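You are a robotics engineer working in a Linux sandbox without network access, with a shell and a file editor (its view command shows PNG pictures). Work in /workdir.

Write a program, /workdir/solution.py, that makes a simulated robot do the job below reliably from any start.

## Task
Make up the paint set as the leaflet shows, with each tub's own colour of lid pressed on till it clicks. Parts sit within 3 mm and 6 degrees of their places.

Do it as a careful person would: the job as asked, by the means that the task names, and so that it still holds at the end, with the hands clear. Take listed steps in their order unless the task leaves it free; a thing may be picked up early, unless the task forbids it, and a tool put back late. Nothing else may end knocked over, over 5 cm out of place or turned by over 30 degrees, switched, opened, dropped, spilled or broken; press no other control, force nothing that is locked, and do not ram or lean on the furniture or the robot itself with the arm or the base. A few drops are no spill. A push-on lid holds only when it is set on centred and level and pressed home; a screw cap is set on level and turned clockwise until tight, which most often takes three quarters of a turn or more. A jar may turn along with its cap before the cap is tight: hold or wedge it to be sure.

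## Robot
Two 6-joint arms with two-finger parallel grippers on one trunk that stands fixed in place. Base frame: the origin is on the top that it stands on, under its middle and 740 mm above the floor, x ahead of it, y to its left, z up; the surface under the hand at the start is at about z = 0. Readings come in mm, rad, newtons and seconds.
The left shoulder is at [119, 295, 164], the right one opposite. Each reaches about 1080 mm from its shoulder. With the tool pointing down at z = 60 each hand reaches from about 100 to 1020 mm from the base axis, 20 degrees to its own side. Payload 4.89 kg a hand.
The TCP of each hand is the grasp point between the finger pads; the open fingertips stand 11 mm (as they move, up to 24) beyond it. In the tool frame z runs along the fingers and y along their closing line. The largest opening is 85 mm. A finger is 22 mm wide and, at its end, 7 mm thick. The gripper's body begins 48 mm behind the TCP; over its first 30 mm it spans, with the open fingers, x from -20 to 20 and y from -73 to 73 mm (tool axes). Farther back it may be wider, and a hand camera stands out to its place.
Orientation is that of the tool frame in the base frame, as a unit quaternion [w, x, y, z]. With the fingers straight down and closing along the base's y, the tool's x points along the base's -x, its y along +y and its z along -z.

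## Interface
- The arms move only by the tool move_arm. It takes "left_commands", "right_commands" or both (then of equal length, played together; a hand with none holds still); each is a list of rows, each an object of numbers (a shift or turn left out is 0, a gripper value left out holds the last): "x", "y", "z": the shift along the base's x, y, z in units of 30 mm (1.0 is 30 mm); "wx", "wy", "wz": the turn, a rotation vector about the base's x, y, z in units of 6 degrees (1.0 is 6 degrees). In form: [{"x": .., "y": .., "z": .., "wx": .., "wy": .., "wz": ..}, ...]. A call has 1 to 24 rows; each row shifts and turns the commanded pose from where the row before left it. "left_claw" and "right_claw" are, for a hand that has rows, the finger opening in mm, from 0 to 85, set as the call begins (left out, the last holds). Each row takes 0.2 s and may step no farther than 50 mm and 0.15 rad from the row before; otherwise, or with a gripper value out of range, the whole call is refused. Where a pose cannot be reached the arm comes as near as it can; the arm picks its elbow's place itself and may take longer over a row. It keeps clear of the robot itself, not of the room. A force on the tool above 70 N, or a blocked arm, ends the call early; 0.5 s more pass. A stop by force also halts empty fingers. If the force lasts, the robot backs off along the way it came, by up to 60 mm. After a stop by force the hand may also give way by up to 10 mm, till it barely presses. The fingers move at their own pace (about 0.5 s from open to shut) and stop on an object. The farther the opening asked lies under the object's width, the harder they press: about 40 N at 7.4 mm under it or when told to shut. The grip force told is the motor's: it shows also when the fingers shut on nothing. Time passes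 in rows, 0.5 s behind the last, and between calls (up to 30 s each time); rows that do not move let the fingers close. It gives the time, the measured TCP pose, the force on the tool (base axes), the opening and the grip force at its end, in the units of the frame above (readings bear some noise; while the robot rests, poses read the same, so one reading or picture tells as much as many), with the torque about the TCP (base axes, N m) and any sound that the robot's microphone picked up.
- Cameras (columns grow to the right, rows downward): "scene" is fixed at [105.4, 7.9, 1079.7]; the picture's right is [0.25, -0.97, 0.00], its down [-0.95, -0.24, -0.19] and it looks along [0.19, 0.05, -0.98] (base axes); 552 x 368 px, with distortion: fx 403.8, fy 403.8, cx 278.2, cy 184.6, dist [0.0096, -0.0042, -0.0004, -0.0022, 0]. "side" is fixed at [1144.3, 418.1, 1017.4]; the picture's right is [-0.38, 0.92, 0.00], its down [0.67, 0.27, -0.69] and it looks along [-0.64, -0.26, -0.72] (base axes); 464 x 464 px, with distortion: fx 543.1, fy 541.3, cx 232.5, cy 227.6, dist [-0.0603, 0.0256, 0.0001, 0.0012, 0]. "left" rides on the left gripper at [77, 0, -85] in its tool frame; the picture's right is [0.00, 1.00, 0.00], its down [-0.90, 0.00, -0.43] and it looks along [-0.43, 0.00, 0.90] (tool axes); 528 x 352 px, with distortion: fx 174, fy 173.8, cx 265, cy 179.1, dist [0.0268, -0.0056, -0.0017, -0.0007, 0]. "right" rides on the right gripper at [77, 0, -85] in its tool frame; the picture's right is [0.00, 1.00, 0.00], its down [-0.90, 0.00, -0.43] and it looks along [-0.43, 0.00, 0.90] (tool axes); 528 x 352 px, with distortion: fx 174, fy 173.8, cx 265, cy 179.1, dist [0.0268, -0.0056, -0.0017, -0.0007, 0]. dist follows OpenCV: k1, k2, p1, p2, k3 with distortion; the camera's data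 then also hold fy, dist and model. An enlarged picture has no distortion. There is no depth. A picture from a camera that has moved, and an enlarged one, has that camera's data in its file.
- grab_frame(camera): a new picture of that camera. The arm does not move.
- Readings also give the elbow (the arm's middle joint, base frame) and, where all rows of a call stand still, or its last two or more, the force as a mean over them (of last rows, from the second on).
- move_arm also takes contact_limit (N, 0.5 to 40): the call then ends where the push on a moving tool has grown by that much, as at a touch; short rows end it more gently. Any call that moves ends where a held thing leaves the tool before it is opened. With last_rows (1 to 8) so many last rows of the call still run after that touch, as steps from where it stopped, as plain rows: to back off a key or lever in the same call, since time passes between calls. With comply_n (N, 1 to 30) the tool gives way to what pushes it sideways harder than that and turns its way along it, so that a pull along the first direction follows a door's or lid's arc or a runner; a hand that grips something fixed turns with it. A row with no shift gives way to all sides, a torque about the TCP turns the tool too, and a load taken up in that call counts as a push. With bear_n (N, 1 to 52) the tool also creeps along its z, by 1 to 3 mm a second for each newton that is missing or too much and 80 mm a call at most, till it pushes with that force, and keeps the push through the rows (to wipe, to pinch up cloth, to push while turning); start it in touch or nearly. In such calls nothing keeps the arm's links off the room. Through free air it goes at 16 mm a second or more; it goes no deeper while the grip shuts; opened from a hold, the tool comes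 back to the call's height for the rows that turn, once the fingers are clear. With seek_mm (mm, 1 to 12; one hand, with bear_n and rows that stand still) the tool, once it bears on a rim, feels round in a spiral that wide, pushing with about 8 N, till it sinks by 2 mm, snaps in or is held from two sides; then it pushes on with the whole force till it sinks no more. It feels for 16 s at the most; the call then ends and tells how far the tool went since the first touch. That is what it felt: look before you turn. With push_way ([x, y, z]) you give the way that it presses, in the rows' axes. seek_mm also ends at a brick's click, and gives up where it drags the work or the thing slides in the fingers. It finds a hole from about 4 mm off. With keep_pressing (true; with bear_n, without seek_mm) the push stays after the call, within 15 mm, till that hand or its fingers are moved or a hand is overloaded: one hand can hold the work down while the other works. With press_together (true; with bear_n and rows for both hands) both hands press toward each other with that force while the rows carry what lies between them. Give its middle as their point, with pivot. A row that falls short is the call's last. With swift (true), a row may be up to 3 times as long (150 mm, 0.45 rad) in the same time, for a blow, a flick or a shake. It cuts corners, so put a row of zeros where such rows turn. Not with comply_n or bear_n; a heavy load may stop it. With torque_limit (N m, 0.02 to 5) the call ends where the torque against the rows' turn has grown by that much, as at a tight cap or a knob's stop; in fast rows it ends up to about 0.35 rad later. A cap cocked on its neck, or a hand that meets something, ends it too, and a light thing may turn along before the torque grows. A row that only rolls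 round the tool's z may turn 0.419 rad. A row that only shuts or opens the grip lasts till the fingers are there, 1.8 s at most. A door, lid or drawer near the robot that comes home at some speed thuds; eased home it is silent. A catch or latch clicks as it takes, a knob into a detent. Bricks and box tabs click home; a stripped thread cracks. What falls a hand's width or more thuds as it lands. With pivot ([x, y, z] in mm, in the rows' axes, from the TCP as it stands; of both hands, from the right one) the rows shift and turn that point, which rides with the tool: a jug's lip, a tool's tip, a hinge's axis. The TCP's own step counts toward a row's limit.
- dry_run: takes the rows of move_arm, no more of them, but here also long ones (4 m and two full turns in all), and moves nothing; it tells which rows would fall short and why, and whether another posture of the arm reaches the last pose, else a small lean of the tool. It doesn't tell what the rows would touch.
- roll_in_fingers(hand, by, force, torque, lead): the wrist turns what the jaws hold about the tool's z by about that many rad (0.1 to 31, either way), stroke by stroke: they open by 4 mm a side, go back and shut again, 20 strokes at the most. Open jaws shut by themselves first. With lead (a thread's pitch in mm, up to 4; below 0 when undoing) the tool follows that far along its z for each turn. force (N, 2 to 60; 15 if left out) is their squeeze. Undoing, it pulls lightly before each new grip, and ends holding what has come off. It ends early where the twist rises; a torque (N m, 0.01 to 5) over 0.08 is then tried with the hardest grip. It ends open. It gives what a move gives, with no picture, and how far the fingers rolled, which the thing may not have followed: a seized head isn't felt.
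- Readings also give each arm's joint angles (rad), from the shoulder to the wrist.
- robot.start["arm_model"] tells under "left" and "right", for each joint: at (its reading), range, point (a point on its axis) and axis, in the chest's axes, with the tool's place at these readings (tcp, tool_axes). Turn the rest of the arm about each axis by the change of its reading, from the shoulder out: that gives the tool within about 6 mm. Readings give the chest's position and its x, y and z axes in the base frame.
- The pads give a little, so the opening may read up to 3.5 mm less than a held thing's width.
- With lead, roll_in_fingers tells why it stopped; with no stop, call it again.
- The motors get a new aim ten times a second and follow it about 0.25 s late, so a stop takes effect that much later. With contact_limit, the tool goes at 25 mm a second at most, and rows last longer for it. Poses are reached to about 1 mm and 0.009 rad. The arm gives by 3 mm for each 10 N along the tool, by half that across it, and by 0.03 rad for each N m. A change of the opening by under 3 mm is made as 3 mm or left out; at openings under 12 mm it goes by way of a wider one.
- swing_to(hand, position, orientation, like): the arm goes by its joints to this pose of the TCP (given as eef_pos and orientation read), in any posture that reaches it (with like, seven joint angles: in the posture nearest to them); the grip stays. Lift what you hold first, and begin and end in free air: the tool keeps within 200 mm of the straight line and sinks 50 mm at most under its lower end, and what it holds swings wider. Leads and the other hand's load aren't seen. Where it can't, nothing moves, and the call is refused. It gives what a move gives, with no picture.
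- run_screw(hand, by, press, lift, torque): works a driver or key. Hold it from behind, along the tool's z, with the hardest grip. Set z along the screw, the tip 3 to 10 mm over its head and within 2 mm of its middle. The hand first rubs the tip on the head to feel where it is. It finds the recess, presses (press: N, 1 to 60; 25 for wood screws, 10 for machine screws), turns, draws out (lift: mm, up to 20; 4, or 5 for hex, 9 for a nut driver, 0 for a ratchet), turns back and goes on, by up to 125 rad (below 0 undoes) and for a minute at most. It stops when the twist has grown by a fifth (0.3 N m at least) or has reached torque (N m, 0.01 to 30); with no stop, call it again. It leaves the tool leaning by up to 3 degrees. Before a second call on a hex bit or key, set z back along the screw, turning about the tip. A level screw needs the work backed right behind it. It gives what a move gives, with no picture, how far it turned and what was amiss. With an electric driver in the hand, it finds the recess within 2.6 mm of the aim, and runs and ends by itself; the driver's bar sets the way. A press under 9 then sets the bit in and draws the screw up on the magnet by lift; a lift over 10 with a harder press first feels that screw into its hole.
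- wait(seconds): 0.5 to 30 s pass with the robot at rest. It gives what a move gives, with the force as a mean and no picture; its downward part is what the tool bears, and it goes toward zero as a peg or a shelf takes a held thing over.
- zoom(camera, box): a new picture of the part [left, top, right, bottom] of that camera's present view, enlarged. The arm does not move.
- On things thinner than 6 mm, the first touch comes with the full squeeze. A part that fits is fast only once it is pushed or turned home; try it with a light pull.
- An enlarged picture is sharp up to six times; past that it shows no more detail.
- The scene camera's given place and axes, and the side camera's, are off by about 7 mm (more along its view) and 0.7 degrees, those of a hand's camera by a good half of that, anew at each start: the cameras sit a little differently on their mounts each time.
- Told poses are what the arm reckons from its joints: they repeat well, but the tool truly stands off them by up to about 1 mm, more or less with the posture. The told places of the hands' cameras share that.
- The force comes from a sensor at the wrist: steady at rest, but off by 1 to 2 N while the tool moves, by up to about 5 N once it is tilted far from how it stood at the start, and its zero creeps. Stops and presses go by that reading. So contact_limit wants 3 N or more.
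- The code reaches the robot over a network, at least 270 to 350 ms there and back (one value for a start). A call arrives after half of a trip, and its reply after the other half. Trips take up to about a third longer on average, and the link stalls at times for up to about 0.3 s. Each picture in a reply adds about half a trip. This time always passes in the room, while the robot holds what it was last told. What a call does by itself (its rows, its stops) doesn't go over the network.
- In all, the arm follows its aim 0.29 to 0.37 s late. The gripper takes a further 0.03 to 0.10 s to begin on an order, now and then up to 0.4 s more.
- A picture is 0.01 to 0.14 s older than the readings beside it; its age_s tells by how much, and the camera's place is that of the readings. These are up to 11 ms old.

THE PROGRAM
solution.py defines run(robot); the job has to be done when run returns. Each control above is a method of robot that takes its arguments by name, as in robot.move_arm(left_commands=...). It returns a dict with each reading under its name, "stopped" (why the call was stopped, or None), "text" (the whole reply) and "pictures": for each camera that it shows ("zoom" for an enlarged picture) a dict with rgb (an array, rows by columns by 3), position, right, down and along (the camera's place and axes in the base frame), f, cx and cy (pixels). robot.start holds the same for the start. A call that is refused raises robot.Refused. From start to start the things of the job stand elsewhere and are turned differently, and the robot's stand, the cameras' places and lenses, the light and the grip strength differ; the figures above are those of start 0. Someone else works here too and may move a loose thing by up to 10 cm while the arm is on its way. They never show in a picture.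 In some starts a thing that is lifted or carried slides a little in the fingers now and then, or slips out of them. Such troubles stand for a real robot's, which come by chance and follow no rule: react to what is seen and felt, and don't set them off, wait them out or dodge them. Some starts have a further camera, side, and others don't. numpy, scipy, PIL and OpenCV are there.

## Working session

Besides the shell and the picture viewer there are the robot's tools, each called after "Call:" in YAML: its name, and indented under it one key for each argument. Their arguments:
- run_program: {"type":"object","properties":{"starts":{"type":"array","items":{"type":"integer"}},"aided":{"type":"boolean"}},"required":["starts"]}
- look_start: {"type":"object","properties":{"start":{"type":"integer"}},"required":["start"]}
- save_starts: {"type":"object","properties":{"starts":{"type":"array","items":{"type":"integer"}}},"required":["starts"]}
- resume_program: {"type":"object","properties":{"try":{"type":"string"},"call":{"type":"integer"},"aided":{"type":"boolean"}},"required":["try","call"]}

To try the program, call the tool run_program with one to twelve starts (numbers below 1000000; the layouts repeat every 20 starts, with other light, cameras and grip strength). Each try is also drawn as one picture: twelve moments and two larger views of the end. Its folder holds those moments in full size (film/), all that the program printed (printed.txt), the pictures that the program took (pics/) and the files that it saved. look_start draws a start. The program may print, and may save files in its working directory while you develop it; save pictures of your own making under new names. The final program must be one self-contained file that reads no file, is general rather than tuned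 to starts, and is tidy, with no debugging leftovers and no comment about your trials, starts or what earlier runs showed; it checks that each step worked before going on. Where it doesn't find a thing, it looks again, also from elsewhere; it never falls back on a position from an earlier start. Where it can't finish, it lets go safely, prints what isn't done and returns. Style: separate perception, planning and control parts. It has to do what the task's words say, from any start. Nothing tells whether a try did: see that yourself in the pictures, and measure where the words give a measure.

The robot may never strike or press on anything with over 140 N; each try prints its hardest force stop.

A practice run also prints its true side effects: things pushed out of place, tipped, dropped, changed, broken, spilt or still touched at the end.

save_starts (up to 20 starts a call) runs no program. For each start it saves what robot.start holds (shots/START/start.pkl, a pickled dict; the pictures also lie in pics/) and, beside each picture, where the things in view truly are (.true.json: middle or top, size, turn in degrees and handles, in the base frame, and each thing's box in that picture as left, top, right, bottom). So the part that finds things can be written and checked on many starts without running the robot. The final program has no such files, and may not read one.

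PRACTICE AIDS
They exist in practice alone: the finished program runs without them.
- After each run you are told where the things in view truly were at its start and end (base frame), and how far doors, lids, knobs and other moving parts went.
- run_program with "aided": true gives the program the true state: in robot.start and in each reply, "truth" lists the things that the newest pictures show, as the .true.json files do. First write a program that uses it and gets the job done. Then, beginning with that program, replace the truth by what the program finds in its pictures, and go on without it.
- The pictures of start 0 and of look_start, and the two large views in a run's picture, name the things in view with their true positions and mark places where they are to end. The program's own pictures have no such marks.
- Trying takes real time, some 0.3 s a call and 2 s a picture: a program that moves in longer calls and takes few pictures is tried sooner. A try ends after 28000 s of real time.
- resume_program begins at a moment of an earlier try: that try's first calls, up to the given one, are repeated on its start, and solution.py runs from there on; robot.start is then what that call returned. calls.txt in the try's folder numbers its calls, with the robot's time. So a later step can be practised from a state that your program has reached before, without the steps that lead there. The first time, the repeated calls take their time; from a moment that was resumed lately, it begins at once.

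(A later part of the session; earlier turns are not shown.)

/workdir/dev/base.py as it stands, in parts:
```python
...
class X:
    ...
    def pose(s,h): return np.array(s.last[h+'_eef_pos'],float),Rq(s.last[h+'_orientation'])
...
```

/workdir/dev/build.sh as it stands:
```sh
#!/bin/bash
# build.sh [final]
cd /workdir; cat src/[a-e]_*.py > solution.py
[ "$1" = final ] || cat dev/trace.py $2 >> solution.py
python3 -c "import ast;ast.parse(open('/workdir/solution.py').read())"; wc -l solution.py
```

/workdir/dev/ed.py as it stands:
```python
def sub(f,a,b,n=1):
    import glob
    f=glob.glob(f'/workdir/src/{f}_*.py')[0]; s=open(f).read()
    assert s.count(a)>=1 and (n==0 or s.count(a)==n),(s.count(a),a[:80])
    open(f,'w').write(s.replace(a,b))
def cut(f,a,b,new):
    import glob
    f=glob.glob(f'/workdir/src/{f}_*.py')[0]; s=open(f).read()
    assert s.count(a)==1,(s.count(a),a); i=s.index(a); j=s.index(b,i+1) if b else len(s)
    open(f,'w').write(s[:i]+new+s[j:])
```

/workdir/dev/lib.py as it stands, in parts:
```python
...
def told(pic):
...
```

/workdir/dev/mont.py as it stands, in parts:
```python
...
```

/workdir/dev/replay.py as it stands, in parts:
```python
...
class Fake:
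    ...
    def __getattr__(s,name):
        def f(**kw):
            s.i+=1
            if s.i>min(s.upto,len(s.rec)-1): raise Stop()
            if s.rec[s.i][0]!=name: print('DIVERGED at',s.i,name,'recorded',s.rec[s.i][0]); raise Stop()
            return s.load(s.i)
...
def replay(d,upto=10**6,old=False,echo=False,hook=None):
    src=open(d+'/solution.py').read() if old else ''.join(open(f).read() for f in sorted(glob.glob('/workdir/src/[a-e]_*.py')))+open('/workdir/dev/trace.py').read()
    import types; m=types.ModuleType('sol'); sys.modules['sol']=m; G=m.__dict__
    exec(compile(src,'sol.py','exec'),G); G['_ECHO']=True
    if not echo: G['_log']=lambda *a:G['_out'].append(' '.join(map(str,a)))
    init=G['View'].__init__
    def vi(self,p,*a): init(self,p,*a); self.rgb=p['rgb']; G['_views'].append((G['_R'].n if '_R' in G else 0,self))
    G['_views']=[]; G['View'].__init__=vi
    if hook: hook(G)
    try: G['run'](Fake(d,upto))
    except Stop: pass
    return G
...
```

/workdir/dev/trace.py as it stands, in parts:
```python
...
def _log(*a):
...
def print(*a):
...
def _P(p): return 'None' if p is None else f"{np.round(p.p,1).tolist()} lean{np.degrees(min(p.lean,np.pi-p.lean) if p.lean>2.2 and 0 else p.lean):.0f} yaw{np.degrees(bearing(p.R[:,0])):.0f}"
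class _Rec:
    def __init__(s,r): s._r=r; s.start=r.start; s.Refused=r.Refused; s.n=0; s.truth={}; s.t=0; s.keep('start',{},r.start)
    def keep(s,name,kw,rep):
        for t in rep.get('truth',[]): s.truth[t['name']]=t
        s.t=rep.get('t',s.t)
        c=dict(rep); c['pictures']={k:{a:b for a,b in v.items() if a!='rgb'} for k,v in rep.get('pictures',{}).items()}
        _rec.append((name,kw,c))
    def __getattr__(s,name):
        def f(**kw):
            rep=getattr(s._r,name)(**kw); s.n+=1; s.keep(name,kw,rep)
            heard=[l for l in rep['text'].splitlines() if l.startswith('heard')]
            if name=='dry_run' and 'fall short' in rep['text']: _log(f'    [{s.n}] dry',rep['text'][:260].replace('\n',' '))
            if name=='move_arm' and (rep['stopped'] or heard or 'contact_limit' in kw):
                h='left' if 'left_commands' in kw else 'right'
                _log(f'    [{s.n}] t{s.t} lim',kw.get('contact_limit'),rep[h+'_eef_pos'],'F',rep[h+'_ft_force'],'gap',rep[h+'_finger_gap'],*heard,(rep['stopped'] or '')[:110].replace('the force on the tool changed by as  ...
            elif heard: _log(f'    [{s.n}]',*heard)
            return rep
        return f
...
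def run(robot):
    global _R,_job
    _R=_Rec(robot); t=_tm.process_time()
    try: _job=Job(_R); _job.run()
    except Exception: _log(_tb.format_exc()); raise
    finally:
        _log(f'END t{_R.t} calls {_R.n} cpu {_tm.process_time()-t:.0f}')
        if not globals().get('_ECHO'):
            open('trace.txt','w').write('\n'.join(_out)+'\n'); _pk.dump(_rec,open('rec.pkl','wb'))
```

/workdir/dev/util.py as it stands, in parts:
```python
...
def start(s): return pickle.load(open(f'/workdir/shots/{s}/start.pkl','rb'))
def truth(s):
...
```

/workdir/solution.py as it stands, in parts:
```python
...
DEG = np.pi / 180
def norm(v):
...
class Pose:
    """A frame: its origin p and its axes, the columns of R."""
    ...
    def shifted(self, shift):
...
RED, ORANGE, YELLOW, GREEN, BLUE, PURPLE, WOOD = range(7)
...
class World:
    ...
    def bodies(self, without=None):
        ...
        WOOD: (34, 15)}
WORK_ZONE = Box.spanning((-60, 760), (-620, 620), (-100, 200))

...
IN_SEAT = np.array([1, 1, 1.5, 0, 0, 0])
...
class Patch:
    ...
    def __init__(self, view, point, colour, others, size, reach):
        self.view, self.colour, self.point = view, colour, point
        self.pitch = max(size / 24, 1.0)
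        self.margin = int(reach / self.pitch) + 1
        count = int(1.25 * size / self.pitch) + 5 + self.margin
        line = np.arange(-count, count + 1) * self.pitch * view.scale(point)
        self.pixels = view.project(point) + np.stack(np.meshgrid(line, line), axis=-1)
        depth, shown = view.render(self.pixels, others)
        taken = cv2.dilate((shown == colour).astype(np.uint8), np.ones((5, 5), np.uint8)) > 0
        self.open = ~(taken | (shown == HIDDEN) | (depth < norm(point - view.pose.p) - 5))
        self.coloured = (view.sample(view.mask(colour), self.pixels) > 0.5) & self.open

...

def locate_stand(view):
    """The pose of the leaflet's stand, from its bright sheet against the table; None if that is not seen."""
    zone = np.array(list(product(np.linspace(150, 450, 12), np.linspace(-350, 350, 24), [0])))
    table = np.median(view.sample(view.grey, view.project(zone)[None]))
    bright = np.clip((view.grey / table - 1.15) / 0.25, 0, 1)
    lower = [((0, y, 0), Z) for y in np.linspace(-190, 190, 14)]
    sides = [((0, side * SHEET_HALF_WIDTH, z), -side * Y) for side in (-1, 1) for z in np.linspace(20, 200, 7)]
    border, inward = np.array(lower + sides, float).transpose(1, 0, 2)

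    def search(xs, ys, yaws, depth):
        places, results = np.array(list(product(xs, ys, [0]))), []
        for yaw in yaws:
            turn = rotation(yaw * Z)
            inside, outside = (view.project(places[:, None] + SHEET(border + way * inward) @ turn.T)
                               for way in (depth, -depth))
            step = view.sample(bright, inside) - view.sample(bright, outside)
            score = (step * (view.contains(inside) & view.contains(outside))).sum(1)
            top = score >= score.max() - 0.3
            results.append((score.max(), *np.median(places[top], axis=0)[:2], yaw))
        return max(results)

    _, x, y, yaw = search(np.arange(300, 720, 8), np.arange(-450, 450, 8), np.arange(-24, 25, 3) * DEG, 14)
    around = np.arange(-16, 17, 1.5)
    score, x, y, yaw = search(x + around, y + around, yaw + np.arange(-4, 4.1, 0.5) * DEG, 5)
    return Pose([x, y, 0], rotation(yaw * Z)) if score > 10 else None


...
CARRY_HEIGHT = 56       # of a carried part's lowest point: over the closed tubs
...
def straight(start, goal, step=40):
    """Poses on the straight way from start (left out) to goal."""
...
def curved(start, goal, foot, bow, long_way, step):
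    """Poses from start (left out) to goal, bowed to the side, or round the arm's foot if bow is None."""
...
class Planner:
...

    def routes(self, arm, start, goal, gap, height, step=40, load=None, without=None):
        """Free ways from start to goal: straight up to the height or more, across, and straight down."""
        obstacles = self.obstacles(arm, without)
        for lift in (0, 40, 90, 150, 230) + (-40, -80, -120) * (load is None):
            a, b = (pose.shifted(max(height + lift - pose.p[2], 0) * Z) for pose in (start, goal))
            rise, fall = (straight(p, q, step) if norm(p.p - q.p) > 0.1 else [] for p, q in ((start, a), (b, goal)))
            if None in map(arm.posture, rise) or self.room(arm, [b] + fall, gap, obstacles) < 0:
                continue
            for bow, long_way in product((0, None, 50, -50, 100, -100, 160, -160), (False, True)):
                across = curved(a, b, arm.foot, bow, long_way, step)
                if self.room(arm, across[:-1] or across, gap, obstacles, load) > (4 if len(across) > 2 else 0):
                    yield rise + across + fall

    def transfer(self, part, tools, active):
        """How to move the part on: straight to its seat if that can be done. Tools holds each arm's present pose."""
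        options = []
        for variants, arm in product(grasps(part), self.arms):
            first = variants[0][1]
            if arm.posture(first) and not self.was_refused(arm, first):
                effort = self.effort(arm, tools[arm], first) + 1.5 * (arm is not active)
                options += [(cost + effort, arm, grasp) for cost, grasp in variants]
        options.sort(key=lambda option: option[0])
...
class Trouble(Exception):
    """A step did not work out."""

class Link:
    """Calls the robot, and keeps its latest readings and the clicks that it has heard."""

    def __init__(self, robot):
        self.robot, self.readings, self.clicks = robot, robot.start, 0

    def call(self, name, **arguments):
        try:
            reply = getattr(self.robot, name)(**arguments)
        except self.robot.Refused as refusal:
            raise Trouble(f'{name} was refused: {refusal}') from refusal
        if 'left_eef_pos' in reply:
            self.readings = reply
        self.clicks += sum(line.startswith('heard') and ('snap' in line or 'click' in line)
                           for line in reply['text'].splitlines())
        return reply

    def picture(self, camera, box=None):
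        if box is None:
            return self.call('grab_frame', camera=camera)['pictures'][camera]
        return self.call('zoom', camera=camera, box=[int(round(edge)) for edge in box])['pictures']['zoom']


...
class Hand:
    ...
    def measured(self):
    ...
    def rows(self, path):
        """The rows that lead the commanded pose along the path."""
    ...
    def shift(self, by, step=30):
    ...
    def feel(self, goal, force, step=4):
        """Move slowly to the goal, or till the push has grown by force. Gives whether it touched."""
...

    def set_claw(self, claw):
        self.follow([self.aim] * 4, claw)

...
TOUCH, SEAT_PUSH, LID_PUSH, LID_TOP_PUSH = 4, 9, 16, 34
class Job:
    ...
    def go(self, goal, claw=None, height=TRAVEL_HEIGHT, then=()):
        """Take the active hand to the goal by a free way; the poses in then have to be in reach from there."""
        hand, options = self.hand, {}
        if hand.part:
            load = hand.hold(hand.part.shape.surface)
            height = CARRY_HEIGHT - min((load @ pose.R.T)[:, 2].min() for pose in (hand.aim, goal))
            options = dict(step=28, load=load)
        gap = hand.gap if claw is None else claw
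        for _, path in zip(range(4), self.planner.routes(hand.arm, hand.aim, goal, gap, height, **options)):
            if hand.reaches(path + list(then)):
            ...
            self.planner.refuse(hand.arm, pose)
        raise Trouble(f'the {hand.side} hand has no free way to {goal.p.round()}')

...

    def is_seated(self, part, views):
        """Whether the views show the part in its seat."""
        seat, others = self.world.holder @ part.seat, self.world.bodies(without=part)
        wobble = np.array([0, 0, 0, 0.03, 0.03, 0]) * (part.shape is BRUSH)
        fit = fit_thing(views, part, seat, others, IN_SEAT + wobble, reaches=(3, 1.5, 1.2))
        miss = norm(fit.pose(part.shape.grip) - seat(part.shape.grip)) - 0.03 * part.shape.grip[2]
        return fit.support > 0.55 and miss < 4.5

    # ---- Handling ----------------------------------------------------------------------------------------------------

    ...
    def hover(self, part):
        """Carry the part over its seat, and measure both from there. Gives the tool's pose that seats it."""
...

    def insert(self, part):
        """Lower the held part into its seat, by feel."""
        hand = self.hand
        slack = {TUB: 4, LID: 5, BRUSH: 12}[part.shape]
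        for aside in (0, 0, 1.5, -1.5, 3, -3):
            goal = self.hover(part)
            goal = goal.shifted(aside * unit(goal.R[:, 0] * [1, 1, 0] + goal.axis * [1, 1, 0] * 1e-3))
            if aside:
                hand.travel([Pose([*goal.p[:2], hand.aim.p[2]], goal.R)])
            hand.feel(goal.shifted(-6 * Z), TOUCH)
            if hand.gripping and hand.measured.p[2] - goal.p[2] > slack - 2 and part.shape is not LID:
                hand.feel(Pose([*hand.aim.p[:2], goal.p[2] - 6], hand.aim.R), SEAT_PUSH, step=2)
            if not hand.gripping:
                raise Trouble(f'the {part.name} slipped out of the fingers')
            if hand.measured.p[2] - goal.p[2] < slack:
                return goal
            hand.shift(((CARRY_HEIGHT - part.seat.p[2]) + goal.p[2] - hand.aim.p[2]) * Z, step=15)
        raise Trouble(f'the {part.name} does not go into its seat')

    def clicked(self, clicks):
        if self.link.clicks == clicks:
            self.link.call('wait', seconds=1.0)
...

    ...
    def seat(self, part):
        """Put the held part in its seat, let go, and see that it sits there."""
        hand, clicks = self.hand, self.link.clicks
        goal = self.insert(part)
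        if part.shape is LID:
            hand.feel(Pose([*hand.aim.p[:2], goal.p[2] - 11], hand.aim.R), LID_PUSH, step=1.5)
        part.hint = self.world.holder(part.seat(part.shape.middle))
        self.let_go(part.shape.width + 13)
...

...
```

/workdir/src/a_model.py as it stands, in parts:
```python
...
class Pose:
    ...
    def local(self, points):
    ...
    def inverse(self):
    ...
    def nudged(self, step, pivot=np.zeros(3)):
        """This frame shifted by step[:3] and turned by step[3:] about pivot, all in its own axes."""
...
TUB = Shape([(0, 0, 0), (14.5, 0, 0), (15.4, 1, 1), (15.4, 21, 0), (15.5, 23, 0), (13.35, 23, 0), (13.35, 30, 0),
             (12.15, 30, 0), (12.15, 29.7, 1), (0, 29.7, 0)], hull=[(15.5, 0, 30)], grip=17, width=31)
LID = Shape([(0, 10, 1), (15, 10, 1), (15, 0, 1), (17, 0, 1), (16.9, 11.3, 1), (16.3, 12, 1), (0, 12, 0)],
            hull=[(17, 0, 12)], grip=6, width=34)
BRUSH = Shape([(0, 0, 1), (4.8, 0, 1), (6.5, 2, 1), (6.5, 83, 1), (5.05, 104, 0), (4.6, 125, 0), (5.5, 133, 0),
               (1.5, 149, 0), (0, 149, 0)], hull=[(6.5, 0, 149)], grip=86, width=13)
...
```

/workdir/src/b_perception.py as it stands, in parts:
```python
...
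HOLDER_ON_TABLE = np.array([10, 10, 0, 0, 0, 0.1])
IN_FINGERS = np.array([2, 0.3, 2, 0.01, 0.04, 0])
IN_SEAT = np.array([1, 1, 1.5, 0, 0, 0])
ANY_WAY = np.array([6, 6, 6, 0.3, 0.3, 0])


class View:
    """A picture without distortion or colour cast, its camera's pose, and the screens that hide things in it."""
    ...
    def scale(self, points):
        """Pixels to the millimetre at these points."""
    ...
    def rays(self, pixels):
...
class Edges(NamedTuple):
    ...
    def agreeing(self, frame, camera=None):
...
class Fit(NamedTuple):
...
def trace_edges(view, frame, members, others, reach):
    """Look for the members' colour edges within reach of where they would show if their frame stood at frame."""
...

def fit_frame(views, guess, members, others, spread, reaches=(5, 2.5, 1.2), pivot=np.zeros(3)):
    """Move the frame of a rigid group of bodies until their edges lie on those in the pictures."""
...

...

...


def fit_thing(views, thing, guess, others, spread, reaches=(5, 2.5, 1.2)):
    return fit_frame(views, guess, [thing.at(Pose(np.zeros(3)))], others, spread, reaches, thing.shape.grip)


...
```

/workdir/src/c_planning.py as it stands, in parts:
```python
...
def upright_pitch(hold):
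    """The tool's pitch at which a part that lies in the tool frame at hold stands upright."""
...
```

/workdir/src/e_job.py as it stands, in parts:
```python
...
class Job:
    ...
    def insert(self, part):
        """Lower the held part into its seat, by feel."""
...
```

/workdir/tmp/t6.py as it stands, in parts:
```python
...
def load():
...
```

View /workdir/tmp/m1.png

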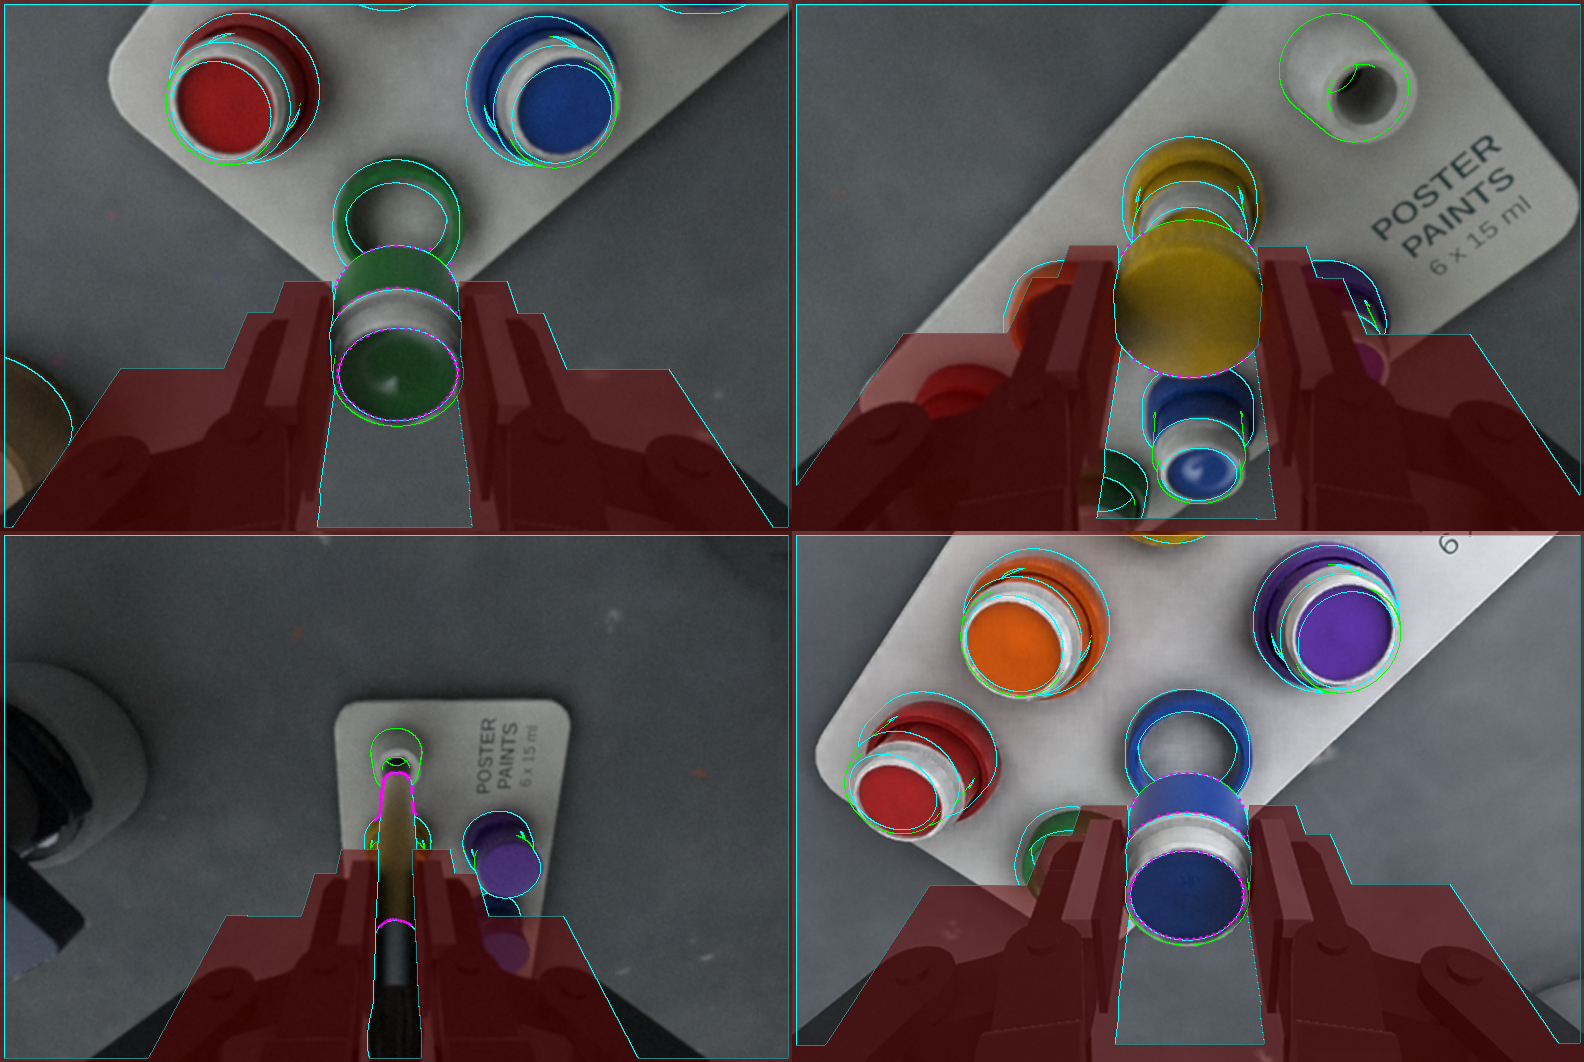

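```bash
cd /workdir; cat > tmp/e2.py <<'EOF'
import sys; sys.path.insert(0,'dev')
from ed import *
cut('b','def fit_frame(','def fit_thing(','''def softened(misfit, scale):
    """A misfit whose square grows only slowly beyond the scale."""
    return np.sign(misfit) * scale * np.sqrt(np.log1p((misfit / scale) ** 2))


def fit_frame(views, guess, members, others, spread, reaches=(5, 2.5, 1.2), pivot=np.zeros(3)):
    """Move the frame of a rigid group of bodies until their edges lie on those in the pictures.

    Blur makes a colour seem to swell or shrink by a fraction of a pixel; that is found along with the frame.
    """
    free = spread > 0

    def frame(x):
        step = np.zeros(6)
        step[free] = x[1:] * spread[free]
        return guess.nudged(step, pivot)

    def misfit(x, reach):
        misfits = np.concatenate([e.misfit(frame(x)) + BLEED * x[0] / e.scales for e in edges])
        return np.concatenate([softened(misfits, reach / 5), 0.4 * x])

    x, edges = np.zeros(1 + free.sum()), []
    for reach in reaches:
        edges = [trace_edges(view, frame(x), members, others, reach) for view in views]
        x = least_squares(misfit, x, args=[reach], max_nfev=25).x
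    edges = [e._replace(pixels=e.pixels - BLEED * x[0] * e.normals) for e in edges]
    expected = sum(e.expected for e in edges)
    return Fit(frame(x), sum(e.agreeing(frame(x)) for e in edges) / max(expected, 16), edges)


''')
sub('b',"IN_FINGERS = np.array([2, 0.3, 2, 0.01, 0.04, 0])","IN_FINGERS = np.array([0.6, 0.4, 1.5, 0.005, 0.03, 0])")
sub('b',"ANY_WAY = np.array([6, 6, 6, 0.3, 0.3, 0])\n","ANY_WAY = np.array([6, 6, 6, 0.3, 0.3, 0])\nBLEED = 0.6             # pixels\n")
EOF
python3 tmp/e2.py; cat >> tmp/t6.py <<'EOF'
EOF
cat > tmp/t7.py <<'EOF'
import sys; sys.path.insert(0,'tmp')
from t6 import *
import lib
D=list(load()); seen=set(); D2=[]
for e in D:
    if (e[0],e[1]['name']) not in seen: seen.add((e[0],e[1]['name'])); D2.append(e)
for label,sp,bl in (('a',[0.6,.4,1.5,.005,.03,0],.6),('b',[0.6,.4,1.5,.005,.03,0],1.2),('c',[0.4,.4,1.0,.005,.02,0],1.0),('d',[0.3,.4,1.5,.005,.015,0],1.0),('e',[0.3,.4,.7,.005,.015,0],1.0)):
  lib.BLEED=bl; E={TUB:[],LID:[],BRUSH:[]}
  for name,d,v,tool,part,hold,others in D2:
    fit=fit_thing([v],part,tool@hold,others,np.array(sp),(6,3,1.5,1.2)); h=tool.inverse()@fit.pose
    tr=tool.local(np.array(d['truth']['centre']))
    E[part.shape].append([*(h(part.shape.middle)-tr),np.degrees(upright_pitch(h)-upright_pitch(hold)),fit.support,*(hold(part.shape.middle)-tr)])
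    if d['n']==243: print('   slid',(h(part.shape.middle)-tr).round(1))
  for k,n in ((TUB,'tub'),(LID,'lid'),(BRUSH,'brush')): print(label,n,'mean',np.mean(E[k],0),'sd',np.std(E[k],0))
EOF
python3 tmp/t7.py
```

```text
   slid [ 0.2 -0.4 -0.1]
a tub mean [ 0.42 -0.09  0.61 -0.56  0.98  0.32 -0.1  -0.03] sd [0.43 0.66 0.5  0.39 0.03 0.43 0.5  0.31]
a lid mean [ 0.13 -0.25  0.24  0.11  0.97 -0.   -0.34 -0.01] sd [0.33 0.5  0.35 0.25 0.03 0.38 0.36 0.7 ]
a brush mean [-0.14  0.17  0.1  -0.11  0.9  -0.15 -0.02  0.1 ] sd [0.2  0.17 0.19 0.08 0.14 0.21 0.13 0.32]
   slid [ 0.3 -0.4 -0.2]
b tub mean [ 0.44 -0.09  0.58 -0.56  0.98  0.32 -0.1  -0.03] sd [0.43 0.66 0.5  0.39 0.03 0.43 0.5  0.31]
b lid mean [ 0.09 -0.25  0.3   0.08  0.97 -0.   -0.34 -0.01] sd [0.34 0.5  0.38 0.21 0.03 0.38 0.36 0.7 ]
b brush mean [-0.14  0.17  0.1  -0.11  0.9  -0.15 -0.02  0.1 ] sd [0.19 0.17 0.19 0.08 0.14 0.21 0.13 0.32]
   slid [ 0.3 -0.4 -0.3]
c tub mean [ 0.44 -0.09  0.55 -0.49  0.98  0.32 -0.1  -0.03] sd [0.42 0.66 0.46 0.36 0.03 0.43 0.5  0.31]
c lid mean [ 0.08 -0.25  0.29  0.01  0.97 -0.   -0.34 -0.01] sd [0.34 0.51 0.39 0.12 0.03 0.38 0.36 0.7 ]
c brush mean [-0.13  0.17  0.09 -0.1   0.9  -0.15 -0.02  0.1 ] sd [0.19 0.17 0.18 0.08 0.14 0.21 0.13 0.32]
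   slid [-0.1 -0.4  0.2]
d tub mean [ 0.38 -0.09  0.62 -0.45  0.98  0.32 -0.1  -0.03] sd [0.42 0.66 0.48 0.33 0.03 0.43 0.5  0.31]
d lid mean [ 0.02 -0.25  0.37  0.02  0.97 -0.   -0.34 -0.01] sd [0.37 0.51 0.41 0.06 0.03 0.38 0.36 0.7 ]
d brush mean [-0.13  0.17  0.09 -0.1   0.9  -0.15 -0.02  0.1 ] sd [0.2  0.17 0.15 0.07 0.14 0.21 0.13 0.32]
   slid [ 0.3 -0.4 -0.5]
e tub mean [ 0.45 -0.09  0.51 -0.42  0.98  0.32 -0.1  -0.03] sd [0.42 0.66 0.44 0.32 0.03 0.43 0.5  0.31]
e lid mean [ 0.08 -0.25  0.27 -0.02  0.97 -0.   -0.34 -0.01] sd [0.35 0.51 0.4  0.1  0.03 0.38 0.36 0.7 ]
e brush mean [-0.13  0.17  0.09 -0.1   0.9  -0.15 -0.02  0.1 ] sd [0.19 0.17 0.19 0.07 0.14 0.21 0.13 0.32]
```

```bash
cd /workdir; cat > tmp/e3.py <<'EOF'
import sys; sys.path.insert(0,'dev')
from ed import *
# lookalike colours
sub('b',"WORK_ZONE =","LOOKALIKES = {WOOD: (ORANGE, YELLOW), ORANGE: (WOOD,), YELLOW: (WOOD,)}\nWORK_ZONE =")
sub('b',"        taken = cv2.dilate((shown == colour).astype(np.uint8), np.ones((5, 5), np.uint8)) > 0\n",
"        alike = np.isin(shown, (colour, *LOOKALIKES.get(colour, ())))\n        taken = cv2.dilate(alike.astype(np.uint8), np.ones((5, 5), np.uint8)) > 0\n")
# routes
cut('c','    def routes(','    def transfer(','''    def routes(self, arm, start, goal, gap, height, step=40, load=None):
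        """Free ways from start to goal, the roomy ones first: straight up to the height or more, across, and down."""
        obstacles, tight = self.obstacles(arm), []
        for lift in (0, 40, 90, 150, 230) + (-40, -80, -120) * (load is None):
            a, b = (pose.shifted(max(height + lift - pose.p[2], 0) * Z) for pose in (start, goal))
            rise, fall = (straight(p, q, step) if norm(p.p - q.p) > 0.1 else [] for p, q in ((start, a), (b, goal)))
            arrival = self.room(arm, [b] + fall, gap, obstacles)
            if arrival < 0 or None in map(arm.posture, rise):
                continue
            for bow, long_way in product((0, None, 50, -50, 100, -100, 160, -160), (False, True)):
                across = curved(a, b, arm.foot, bow, long_way, step)
                room = self.room(arm, across[:-1] or across, gap, obstacles, load)
                if room > min(4, 0.8 * arrival) * (len(across) > 2):
                    yield rise + across + fall
                elif room > -2:
                    tight.append((room, rise + across + fall))
        yield from (path for _, path in sorted(tight, key=lambda entry: -entry[0]))

''')
sub('d','''class Link:''','''class Blocked(Trouble):
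    """A hand has no free way to a pose."""


class Link:''')
sub('d','''    def set_claw(''','''    def seek(self, force, width):
        """Bear down, and feel round in a spiral of this width till the held part sinks into its seat."""
        self.link.call('move_arm', **{f'{self.side}_commands': self.rows([self.aim] * 3)},
                       bear_n=force, seek_mm=width, push_way=[0, 0, -1])
        self.aim = self.measured

    def set_claw(''')
sub('e',"raise Trouble(f'the {hand.side} hand has no free way","raise Blocked(f'the {hand.side} hand has no free way")
cut('e','    def is_seated(','    # ---- Handling','''    def is_seated(self, part, views):
        """Whether the views show the part in its seat."""
        seat, others = self.world.holder @ part.seat, self.world.bodies(without=part)
        wobble = np.array([0, 0, 0, 0.03, 0.03, 0]) * (part.shape is BRUSH)
        fit = fit_thing(views, part, seat, others, IN_SEAT + wobble, reaches=(3, 1.5, 1.2))
        return fit.support > 0.55 and is_near(part, fit.pose, seat)

''')
sub('b','def locate_stand(','''def is_near(part, pose, seat):
    """Whether a part that is seen at this pose can be in its seat."""
    miss = norm(pose(part.shape.grip) - seat(part.shape.grip))
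    return miss < (9 if part.shape is BRUSH else 5) and pose.lean < 12 * DEG


def locate_stand(''')
cut('e','    def insert(','    def clicked(','''    def insert(self, part):
        """Lower the held part into its seat: with a touch, then a push, then a search round the rim."""
        hand, clicks, lid = self.hand, self.link.clicks, part.shape is LID
        push, slack = (LID_PUSH, 3) if lid else (SEAT_PUSH, 3 if part.shape is TUB else 10)
        for _ in range(3):
            goal = self.hover(part)
            for step in (lambda: hand.feel(goal.shifted(-7 * Z), TOUCH),
                         lambda: hand.feel(Pose([*hand.aim.p[:2], goal.p[2] - 11], hand.aim.R), push, step=1.5),
                         lambda: hand.seek(push, 3)):
                step()
                if not hand.gripping:
                    raise Trouble(f'the {part.name} slipped out of the fingers')
                down = hand.measured.p[2] - goal.p[2] < slack
                if self.link.clicks > clicks if lid else down:
                    return
            if down:
                return
            hand.shift(((CARRY_HEIGHT - part.seat.p[2]) + goal.p[2] - hand.aim.p[2]) * Z, step=15)
        raise Trouble(f'the {part.name} does not go into its seat')

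''')
cut('e',"        goal = self.insert(part)","        part.hint = self.world.holder(part.seat(part.shape.middle))","        self.insert(part)\n")
sub('e',"        hand, clicks = self.hand, self.link.clicks\n        self.insert","        clicks = self.link.clicks\n        self.insert")
EOF
python3 tmp/e3.py
python3 - <<'EOF'
s=open('/workdir/dev/trace.py').read()
s=s.replace("        _rec.append((name,kw,c))","        _rec.append((name,kw,c))\n        if name=='dry_run' or s.n==0: pass")
s=s.replace("        def f(**kw):\n            rep=","        def f(**kw):\n            if '_job' in globals(): _states[s.n]=_state(_job)\n            rep=")
s=s.replace("'contact_limit' in kw):","'contact_limit' in kw or 'bear_n' in kw):")
s=s.replace("            elif heard:","                if 'bear_n' in kw: _log('      SEEK',[l for l in rep['text'].splitlines() if ':' not in l[:22] or 'seek' in l])\n            elif heard:")
s=s.replace("class _Rec:",'''_states={}
def _pl(p): return None if p is None else (p.p.tolist(),p.R.tolist())
def _up(p): return None if p is None else Pose(p[0],np.array(p[1]))
def _state(job):
    w=job.world
    return dict(holder=_pl(w.holder),stand=_pl(w.stand),bib=w.brush_in_block,shift=job.scene_shift.tolist(),active=job.hand and job.hand.side,
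      things={t.name:(_pl(t.pose),None if t.hint is None else list(map(float,t.hint)),t.placed,getattr(t,'upset',False)) for t in w.parts+[w.block]},
      hands={h.side:(_pl(h.aim),h.claw,_pl(h.camera),h.calibrated,h.part and h.part.name,_pl(h.hold)) for h in job.hands.values()})
def _restore(job,s):
    w=job.world; w.holder,w.stand,w.brush_in_block,job.scene_shift=_up(s['holder']),_up(s['stand']),s['bib'],np.array(s['shift'])
    T={t.name:t for t in w.parts+[w.block]}
    for n,(p,h,pl,up) in s['things'].items(): T[n].pose,T[n].hint,T[n].placed,T[n].upset=_up(p),None if h is None else np.array(h),pl,up
    for h in job.hands.values():
        a,h.claw,c,h.calibrated,p,ho=s['hands'][h.side]; h.aim,h.camera,h.part,h.hold=_up(a),_up(c),T.get(p),_up(ho)
        if h.side==s['active']: job.hand=h
    return T
class _Rec:''')
s=s.replace("    try: _job=Job(_R); _job.run()\n","""    try:
        if '_RESUME' in globals():
            st=dict(robot.start); st['arm_model']=_RESUME['arm_model']; st['pictures']={k:dict(v,rgb=np.full(v['shape'],99,np.uint8)) for k,v in _RESUME['pictures'].items()}
            for k,v in _RESUME['readings'].items(): st.setdefault(k,v)
            _R.start=st; _R.truth.update(_RESUME['truth']); _job=Job(_R); T=_restore(_job,_RESUME['state']); _job.prepare=lambda:None
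        else: _job=Job(_R); T={t.name:t for t in _job.world.parts+[_job.world.block]}
        if '_body' in globals(): _body(_job,T)
        else: _job.run()
""")
s=s.replace("_pk.dump(_rec,open('rec.pkl','wb'))","_pk.dump(_rec,open('rec.pkl','wb')); _pk.dump(_states,open('states.pkl','wb'))")
open('/workdir/dev/trace.py','w').write(s)
open('/workdir/dev/resume.py','w').write('''"""resume.py RUN N [body.py ...]: build solution.py that goes on from the state after call N of RUN"""
import sys,os,pickle,subprocess,numpy as np
d,n=sys.argv[1],int(sys.argv[2]); rec=pickle.load(open(d+'/rec.pkl','rb')); state=pickle.load(open(d+'/states.pkl','rb'))[n]
pl=lambda x: x.tolist() if isinstance(x,np.ndarray) else float(x) if isinstance(x,np.floating) else {k:pl(v) for k,v in x.items()} if isinstance(x,dict) else [pl(v) for v in x] if isinstance(x,(list,tuple)) else bool(x) if isinstance(x,np.bool_) else x
S=rec[0][2]; truth={}; readings={}
for _,_,r in rec[:n+1]:
    for t in r.get('truth',[]): truth[t['name']]=t
    if 'left_eef_pos' in r: readings={k:v for k,v in r.items() if k.startswith(('left_','right_'))}
R=dict(arm_model=S['arm_model'],pictures={k:dict(S['pictures'][k],shape=S['pictures'][k].get('shape',(352,528,3))) for k in ('left','right')},truth=truth,readings=readings,state=state)
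open('/workdir/tmp/_resume.py','w').write('\\n_RESUME='+repr(pl(R))+'\\n'+''.join(open(f).read() for f in sys.argv[3:]))
subprocess.run(['/workdir/dev/build.sh','dev','/workdir/tmp/_resume.py'])
''')
s=open('/workdir/dev/trace.py').read()
s=s.replace("{a:b for a,b in v.items() if a!='rgb'}","dict({a:b for a,b in v.items() if a!='rgb'},shape=np.shape(v['rgb']))").replace("\n        if name=='dry_run' or s.n==0: pass","")
open('/workdir/dev/trace.py','w').write(s)
EOF
cat > tmp/t8.py <<'EOF'
# states for an old run
import sys; sys.path.insert(0,'dev')
from replay import *
d,upto=sys.argv[1],int(sys.argv[2]); src=open('dev/trace.py').read(); src=src[src.index('_states={}'):src.index('class _Rec:')]
def hook(G):
    exec(src,G); R=G['_Rec']; ga=R.__getattr__
    def g(s,name):
        f=ga(s,name)
        def h(**kw):
            if '_job' in G: G['_states'][s.n]=G['_state'](G['_job'])
            return f(**kw)
        return h
    R.__getattr__=g
G=replay(d,upto,old=True,hook=hook); pickle.dump(G['_states'],open(d+'/states.pkl','wb')); print(len(G['_states']))
EOF
python3 tmp/t8.py runs/009_start1 220; grep -n "^1[01][0-9] " runs/009_start1/calls.txt | tr '\n' ';'; python3 -c "
import pickle;r=pickle.load(open('runs/009_start1/rec.pkl','rb'));print(r[111][2]['text'],r[110][2]['text'],r[110][2].keys());print(r[0][2]['pictures']['scene']); s=pickle.load(open('runs/009_start1/states.pkl','rb'));print(s[110]['active'],s[110]['hands']['right'][0][0],s[110]['things']['orange tub'])"
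```

```text
221
100:100 202.7 s move_arm;101:101 203.0 s zoom;102:102 207.5 s dry_run;103:103 210.7 s move_arm;104:104 211.0 s grab_frame;105:105 212.4 s dry_run;106:106 216.8 s move_arm;107:107 217.1 s grab_frame;108:108 218.9 s dry_run;109:109 224.7 s move_arm;110:110 228.0 s move_arm;111:111 231.6 s dry_run;112:112 232.3 s dry_run;113:113 233.9 s dry_run;114:114 239.8 s move_arm;115:115 245.6 s move_arm;116:116 251.3 s move_arm;117:117 252.5 s move_arm;118:118 252.8 s grab_frame;119:119 253.9 s dry_run;right hand would fall short: row 20 (row 20: the arm would meet the robot's body; short by 48.0 mm and 0.0 rad; no clear posture reaches the last pose from here) t: 228.0
left_eef_pos: [-204.2, 658.3, 340.8]
left_orientation: [0.0, 0.984, -0.175, 0.002]
left_ft_force: [1.1, 0.0, -0.6]
left_ft_torque: [-0.03, 0.17, 0.0]
left_finger_gap: 85.2
left_gripper_force: 0.1
left_joint angles: [-2.794, -0.387, 0.0, 1.894, 1.501, 1.571, -0.005]
left_elbow: [213.9, 372.0, 557.0]
right_eef_pos: [-203.5, -658.2, 339.6]
right_orientation: [0.001, 0.984, 0.175, -0.001]
right_ft_force: [0.4, -0.4, -0.3]
right_ft_torque: [0.06, 0.06, 0.0]
right_finger_gap: 85.2
right_gripper_force: 0.1
right_joint angles: [-2.794, -0.394, 0.0, 1.901, 1.51, 1.569, -0.007]
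right_elbow: [216.0, -371.2, 557.0]
left joints allow a turn about the tool's z of: [2.967, -2.967]
chest position: [-0.2, -0.1, 164.1]
chest axes: [[1.0, 0.0001, 0.0], [-0.0001, 1.0, 0.0], [0.0, 0.0, 1.0]] dict_keys(['stopped', 'text', 't', 'left_eef_pos', 'left_orientation', 'left_ft_force', 'left_ft_torque', 'left_finger_gap', 'left_gripper_force', 'left_joint angles', 'left_elbow', 'right_eef_pos', 'right_orientation', 'right_ft_force', 'right_ft_torque', 'right_finger_gap', 'right_gripper_force', 'right_joint angles', 'right_elbow', "left joints allow a turn about the tool's z of", 'chest position', 'chest axes', 'truth', 'pictures'])
{'position': array([  49.9,  356.9, 1012.2]), 'right': array([-0.5668, -0.8239,  0.    ]), 'down': array([-0.7493,  0.5155, -0.4157]), 'along': array([ 0.3425, -0.2356, -0.9095]), 'f': 415.7, 'cx': 278.2, 'cy': 184.6, 'fy': 415.7, 'dist': array([ 0.0096, -0.0042, -0.0004, -0.0022,  0.    ]), 'model': 'radial', 'age_s': 0.134}
right [-204.12589924028256, -658.6140938620869, 339.9] (([179.4127022511778, 385.6899940154582, 0.0], [[1.0, 0.0, 0.0], [0.0, 1.0, 0.0], [0.0, 0.0, 1.0]]), None, False, False)
```

```bash
cd /workdir; ls shots/*/pics/*side.png | head -20; python3 dev/mont.py tmp/m1.png 4 0.85 $(ls shots/*/pics/*side.png | head -12)
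```

```text
shots/0/pics/000_side.png
shots/1/pics/000_side.png
shots/2/pics/000_side.png
shots/20/pics/000_side.png
shots/21/pics/000_side.png
shots/22/pics/000_side.png
shots/23/pics/000_side.png
shots/24/pics/000_side.png
shots/25/pics/000_side.png
shots/26/pics/000_side.png
shots/27/pics/000_side.png
shots/28/pics/000_side.png
shots/29/pics/000_side.png
shots/3/pics/000_side.png
shots/4/pics/000_side.png
shots/40/pics/000_side.png
shots/41/pics/000_side.png
shots/42/pics/000_side.png
shots/43/pics/000_side.png
shots/44/pics/000_side.png
```

View /workdir/tmp/m1.png

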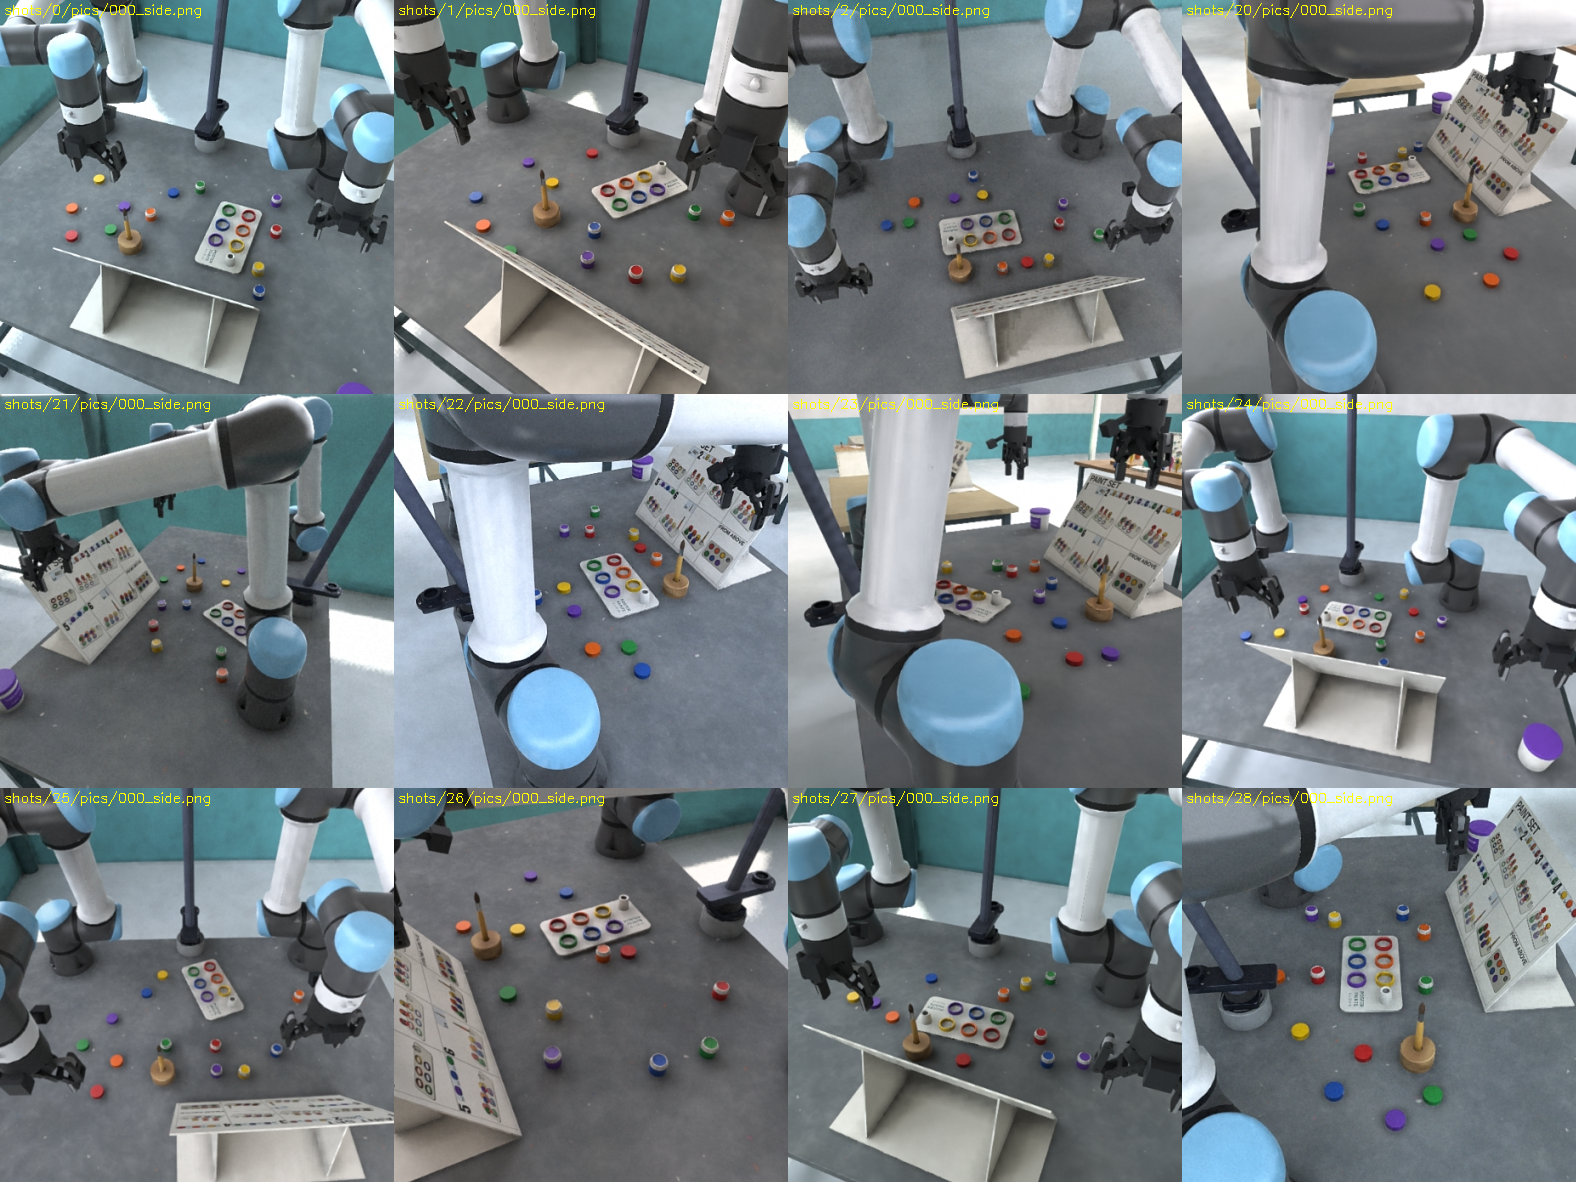

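```bash
cd /workdir; cat > tmp/t9.py <<'EOF'
import sys; sys.path.insert(0,'dev')
from lib import *
for s in list(range(10))+list(range(20,30)):
  for cam in ('scene','side'):
    pic=start(s)['pictures'].get(cam)
    if not pic: continue
    v=View(pic,told(pic),[]); rgb=pic['rgb'].astype(int)
    teal=((rgb[...,1]-rgb[...,0]>35)&(abs(rgb[...,2]-rgb[...,1])<14)).astype(np.uint8); teal=cv2.erode(teal,np.ones((7,7),np.uint8))
    yy,xx=np.nonzero(teal)
    if len(xx)<300: continue
    r=v.rays(np.c_[xx,yy].astype(float)); P=v.pose.p+r*((-740-v.pose.p[2])/np.minimum(r[:,2],-1e-3))[:,None]
    d=np.maximum(-P[:,0],abs(P[:,1])); i=np.argsort(d)[20]; print(s,cam,P[i].round(),end='; ')
EOF
python3 tmp/t9.py
```

```text
0 scene [ -85.  689. -740.]; 0 side [-1255.   513.  -740.]; 1 scene [  423. -1553.  -740.]; 1 side [ -194. -1647.  -740.]; 2 scene [ 1326. -1700.  -740.]; 2 side [-1956.  1856.  -740.]; 3 scene [ 354.  781. -740.]; 3 side [-1867. -1768.  -740.]; 4 side [ 4616. -1708.  -740.]; 5 side [-1943.  1604.  -740.]; 6 side [  959. -1657.  -740.]; 7 side [ -727. -1616.  -740.]; 9 side [-2102.  1602.  -740.]; 20 scene [  562. -1486.  -740.]; 20 side [-973. 7954. -740.]; 21 side [ -504. -1583.  -740.]; 23 side [  76. 9460. -740.]; 24 scene [  366. -1525.  -740.]; 24 side [ -628. -1475.  -740.]; 25 side [-1752. -1635.  -740.]; 26 side [-1104. -1748.  -740.]; 27 side [ -651. -1555.  -740.]; 29 scene [ -285. -1555.  -740.]; 29 side [-2210.  2788.  -740.]; 
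```

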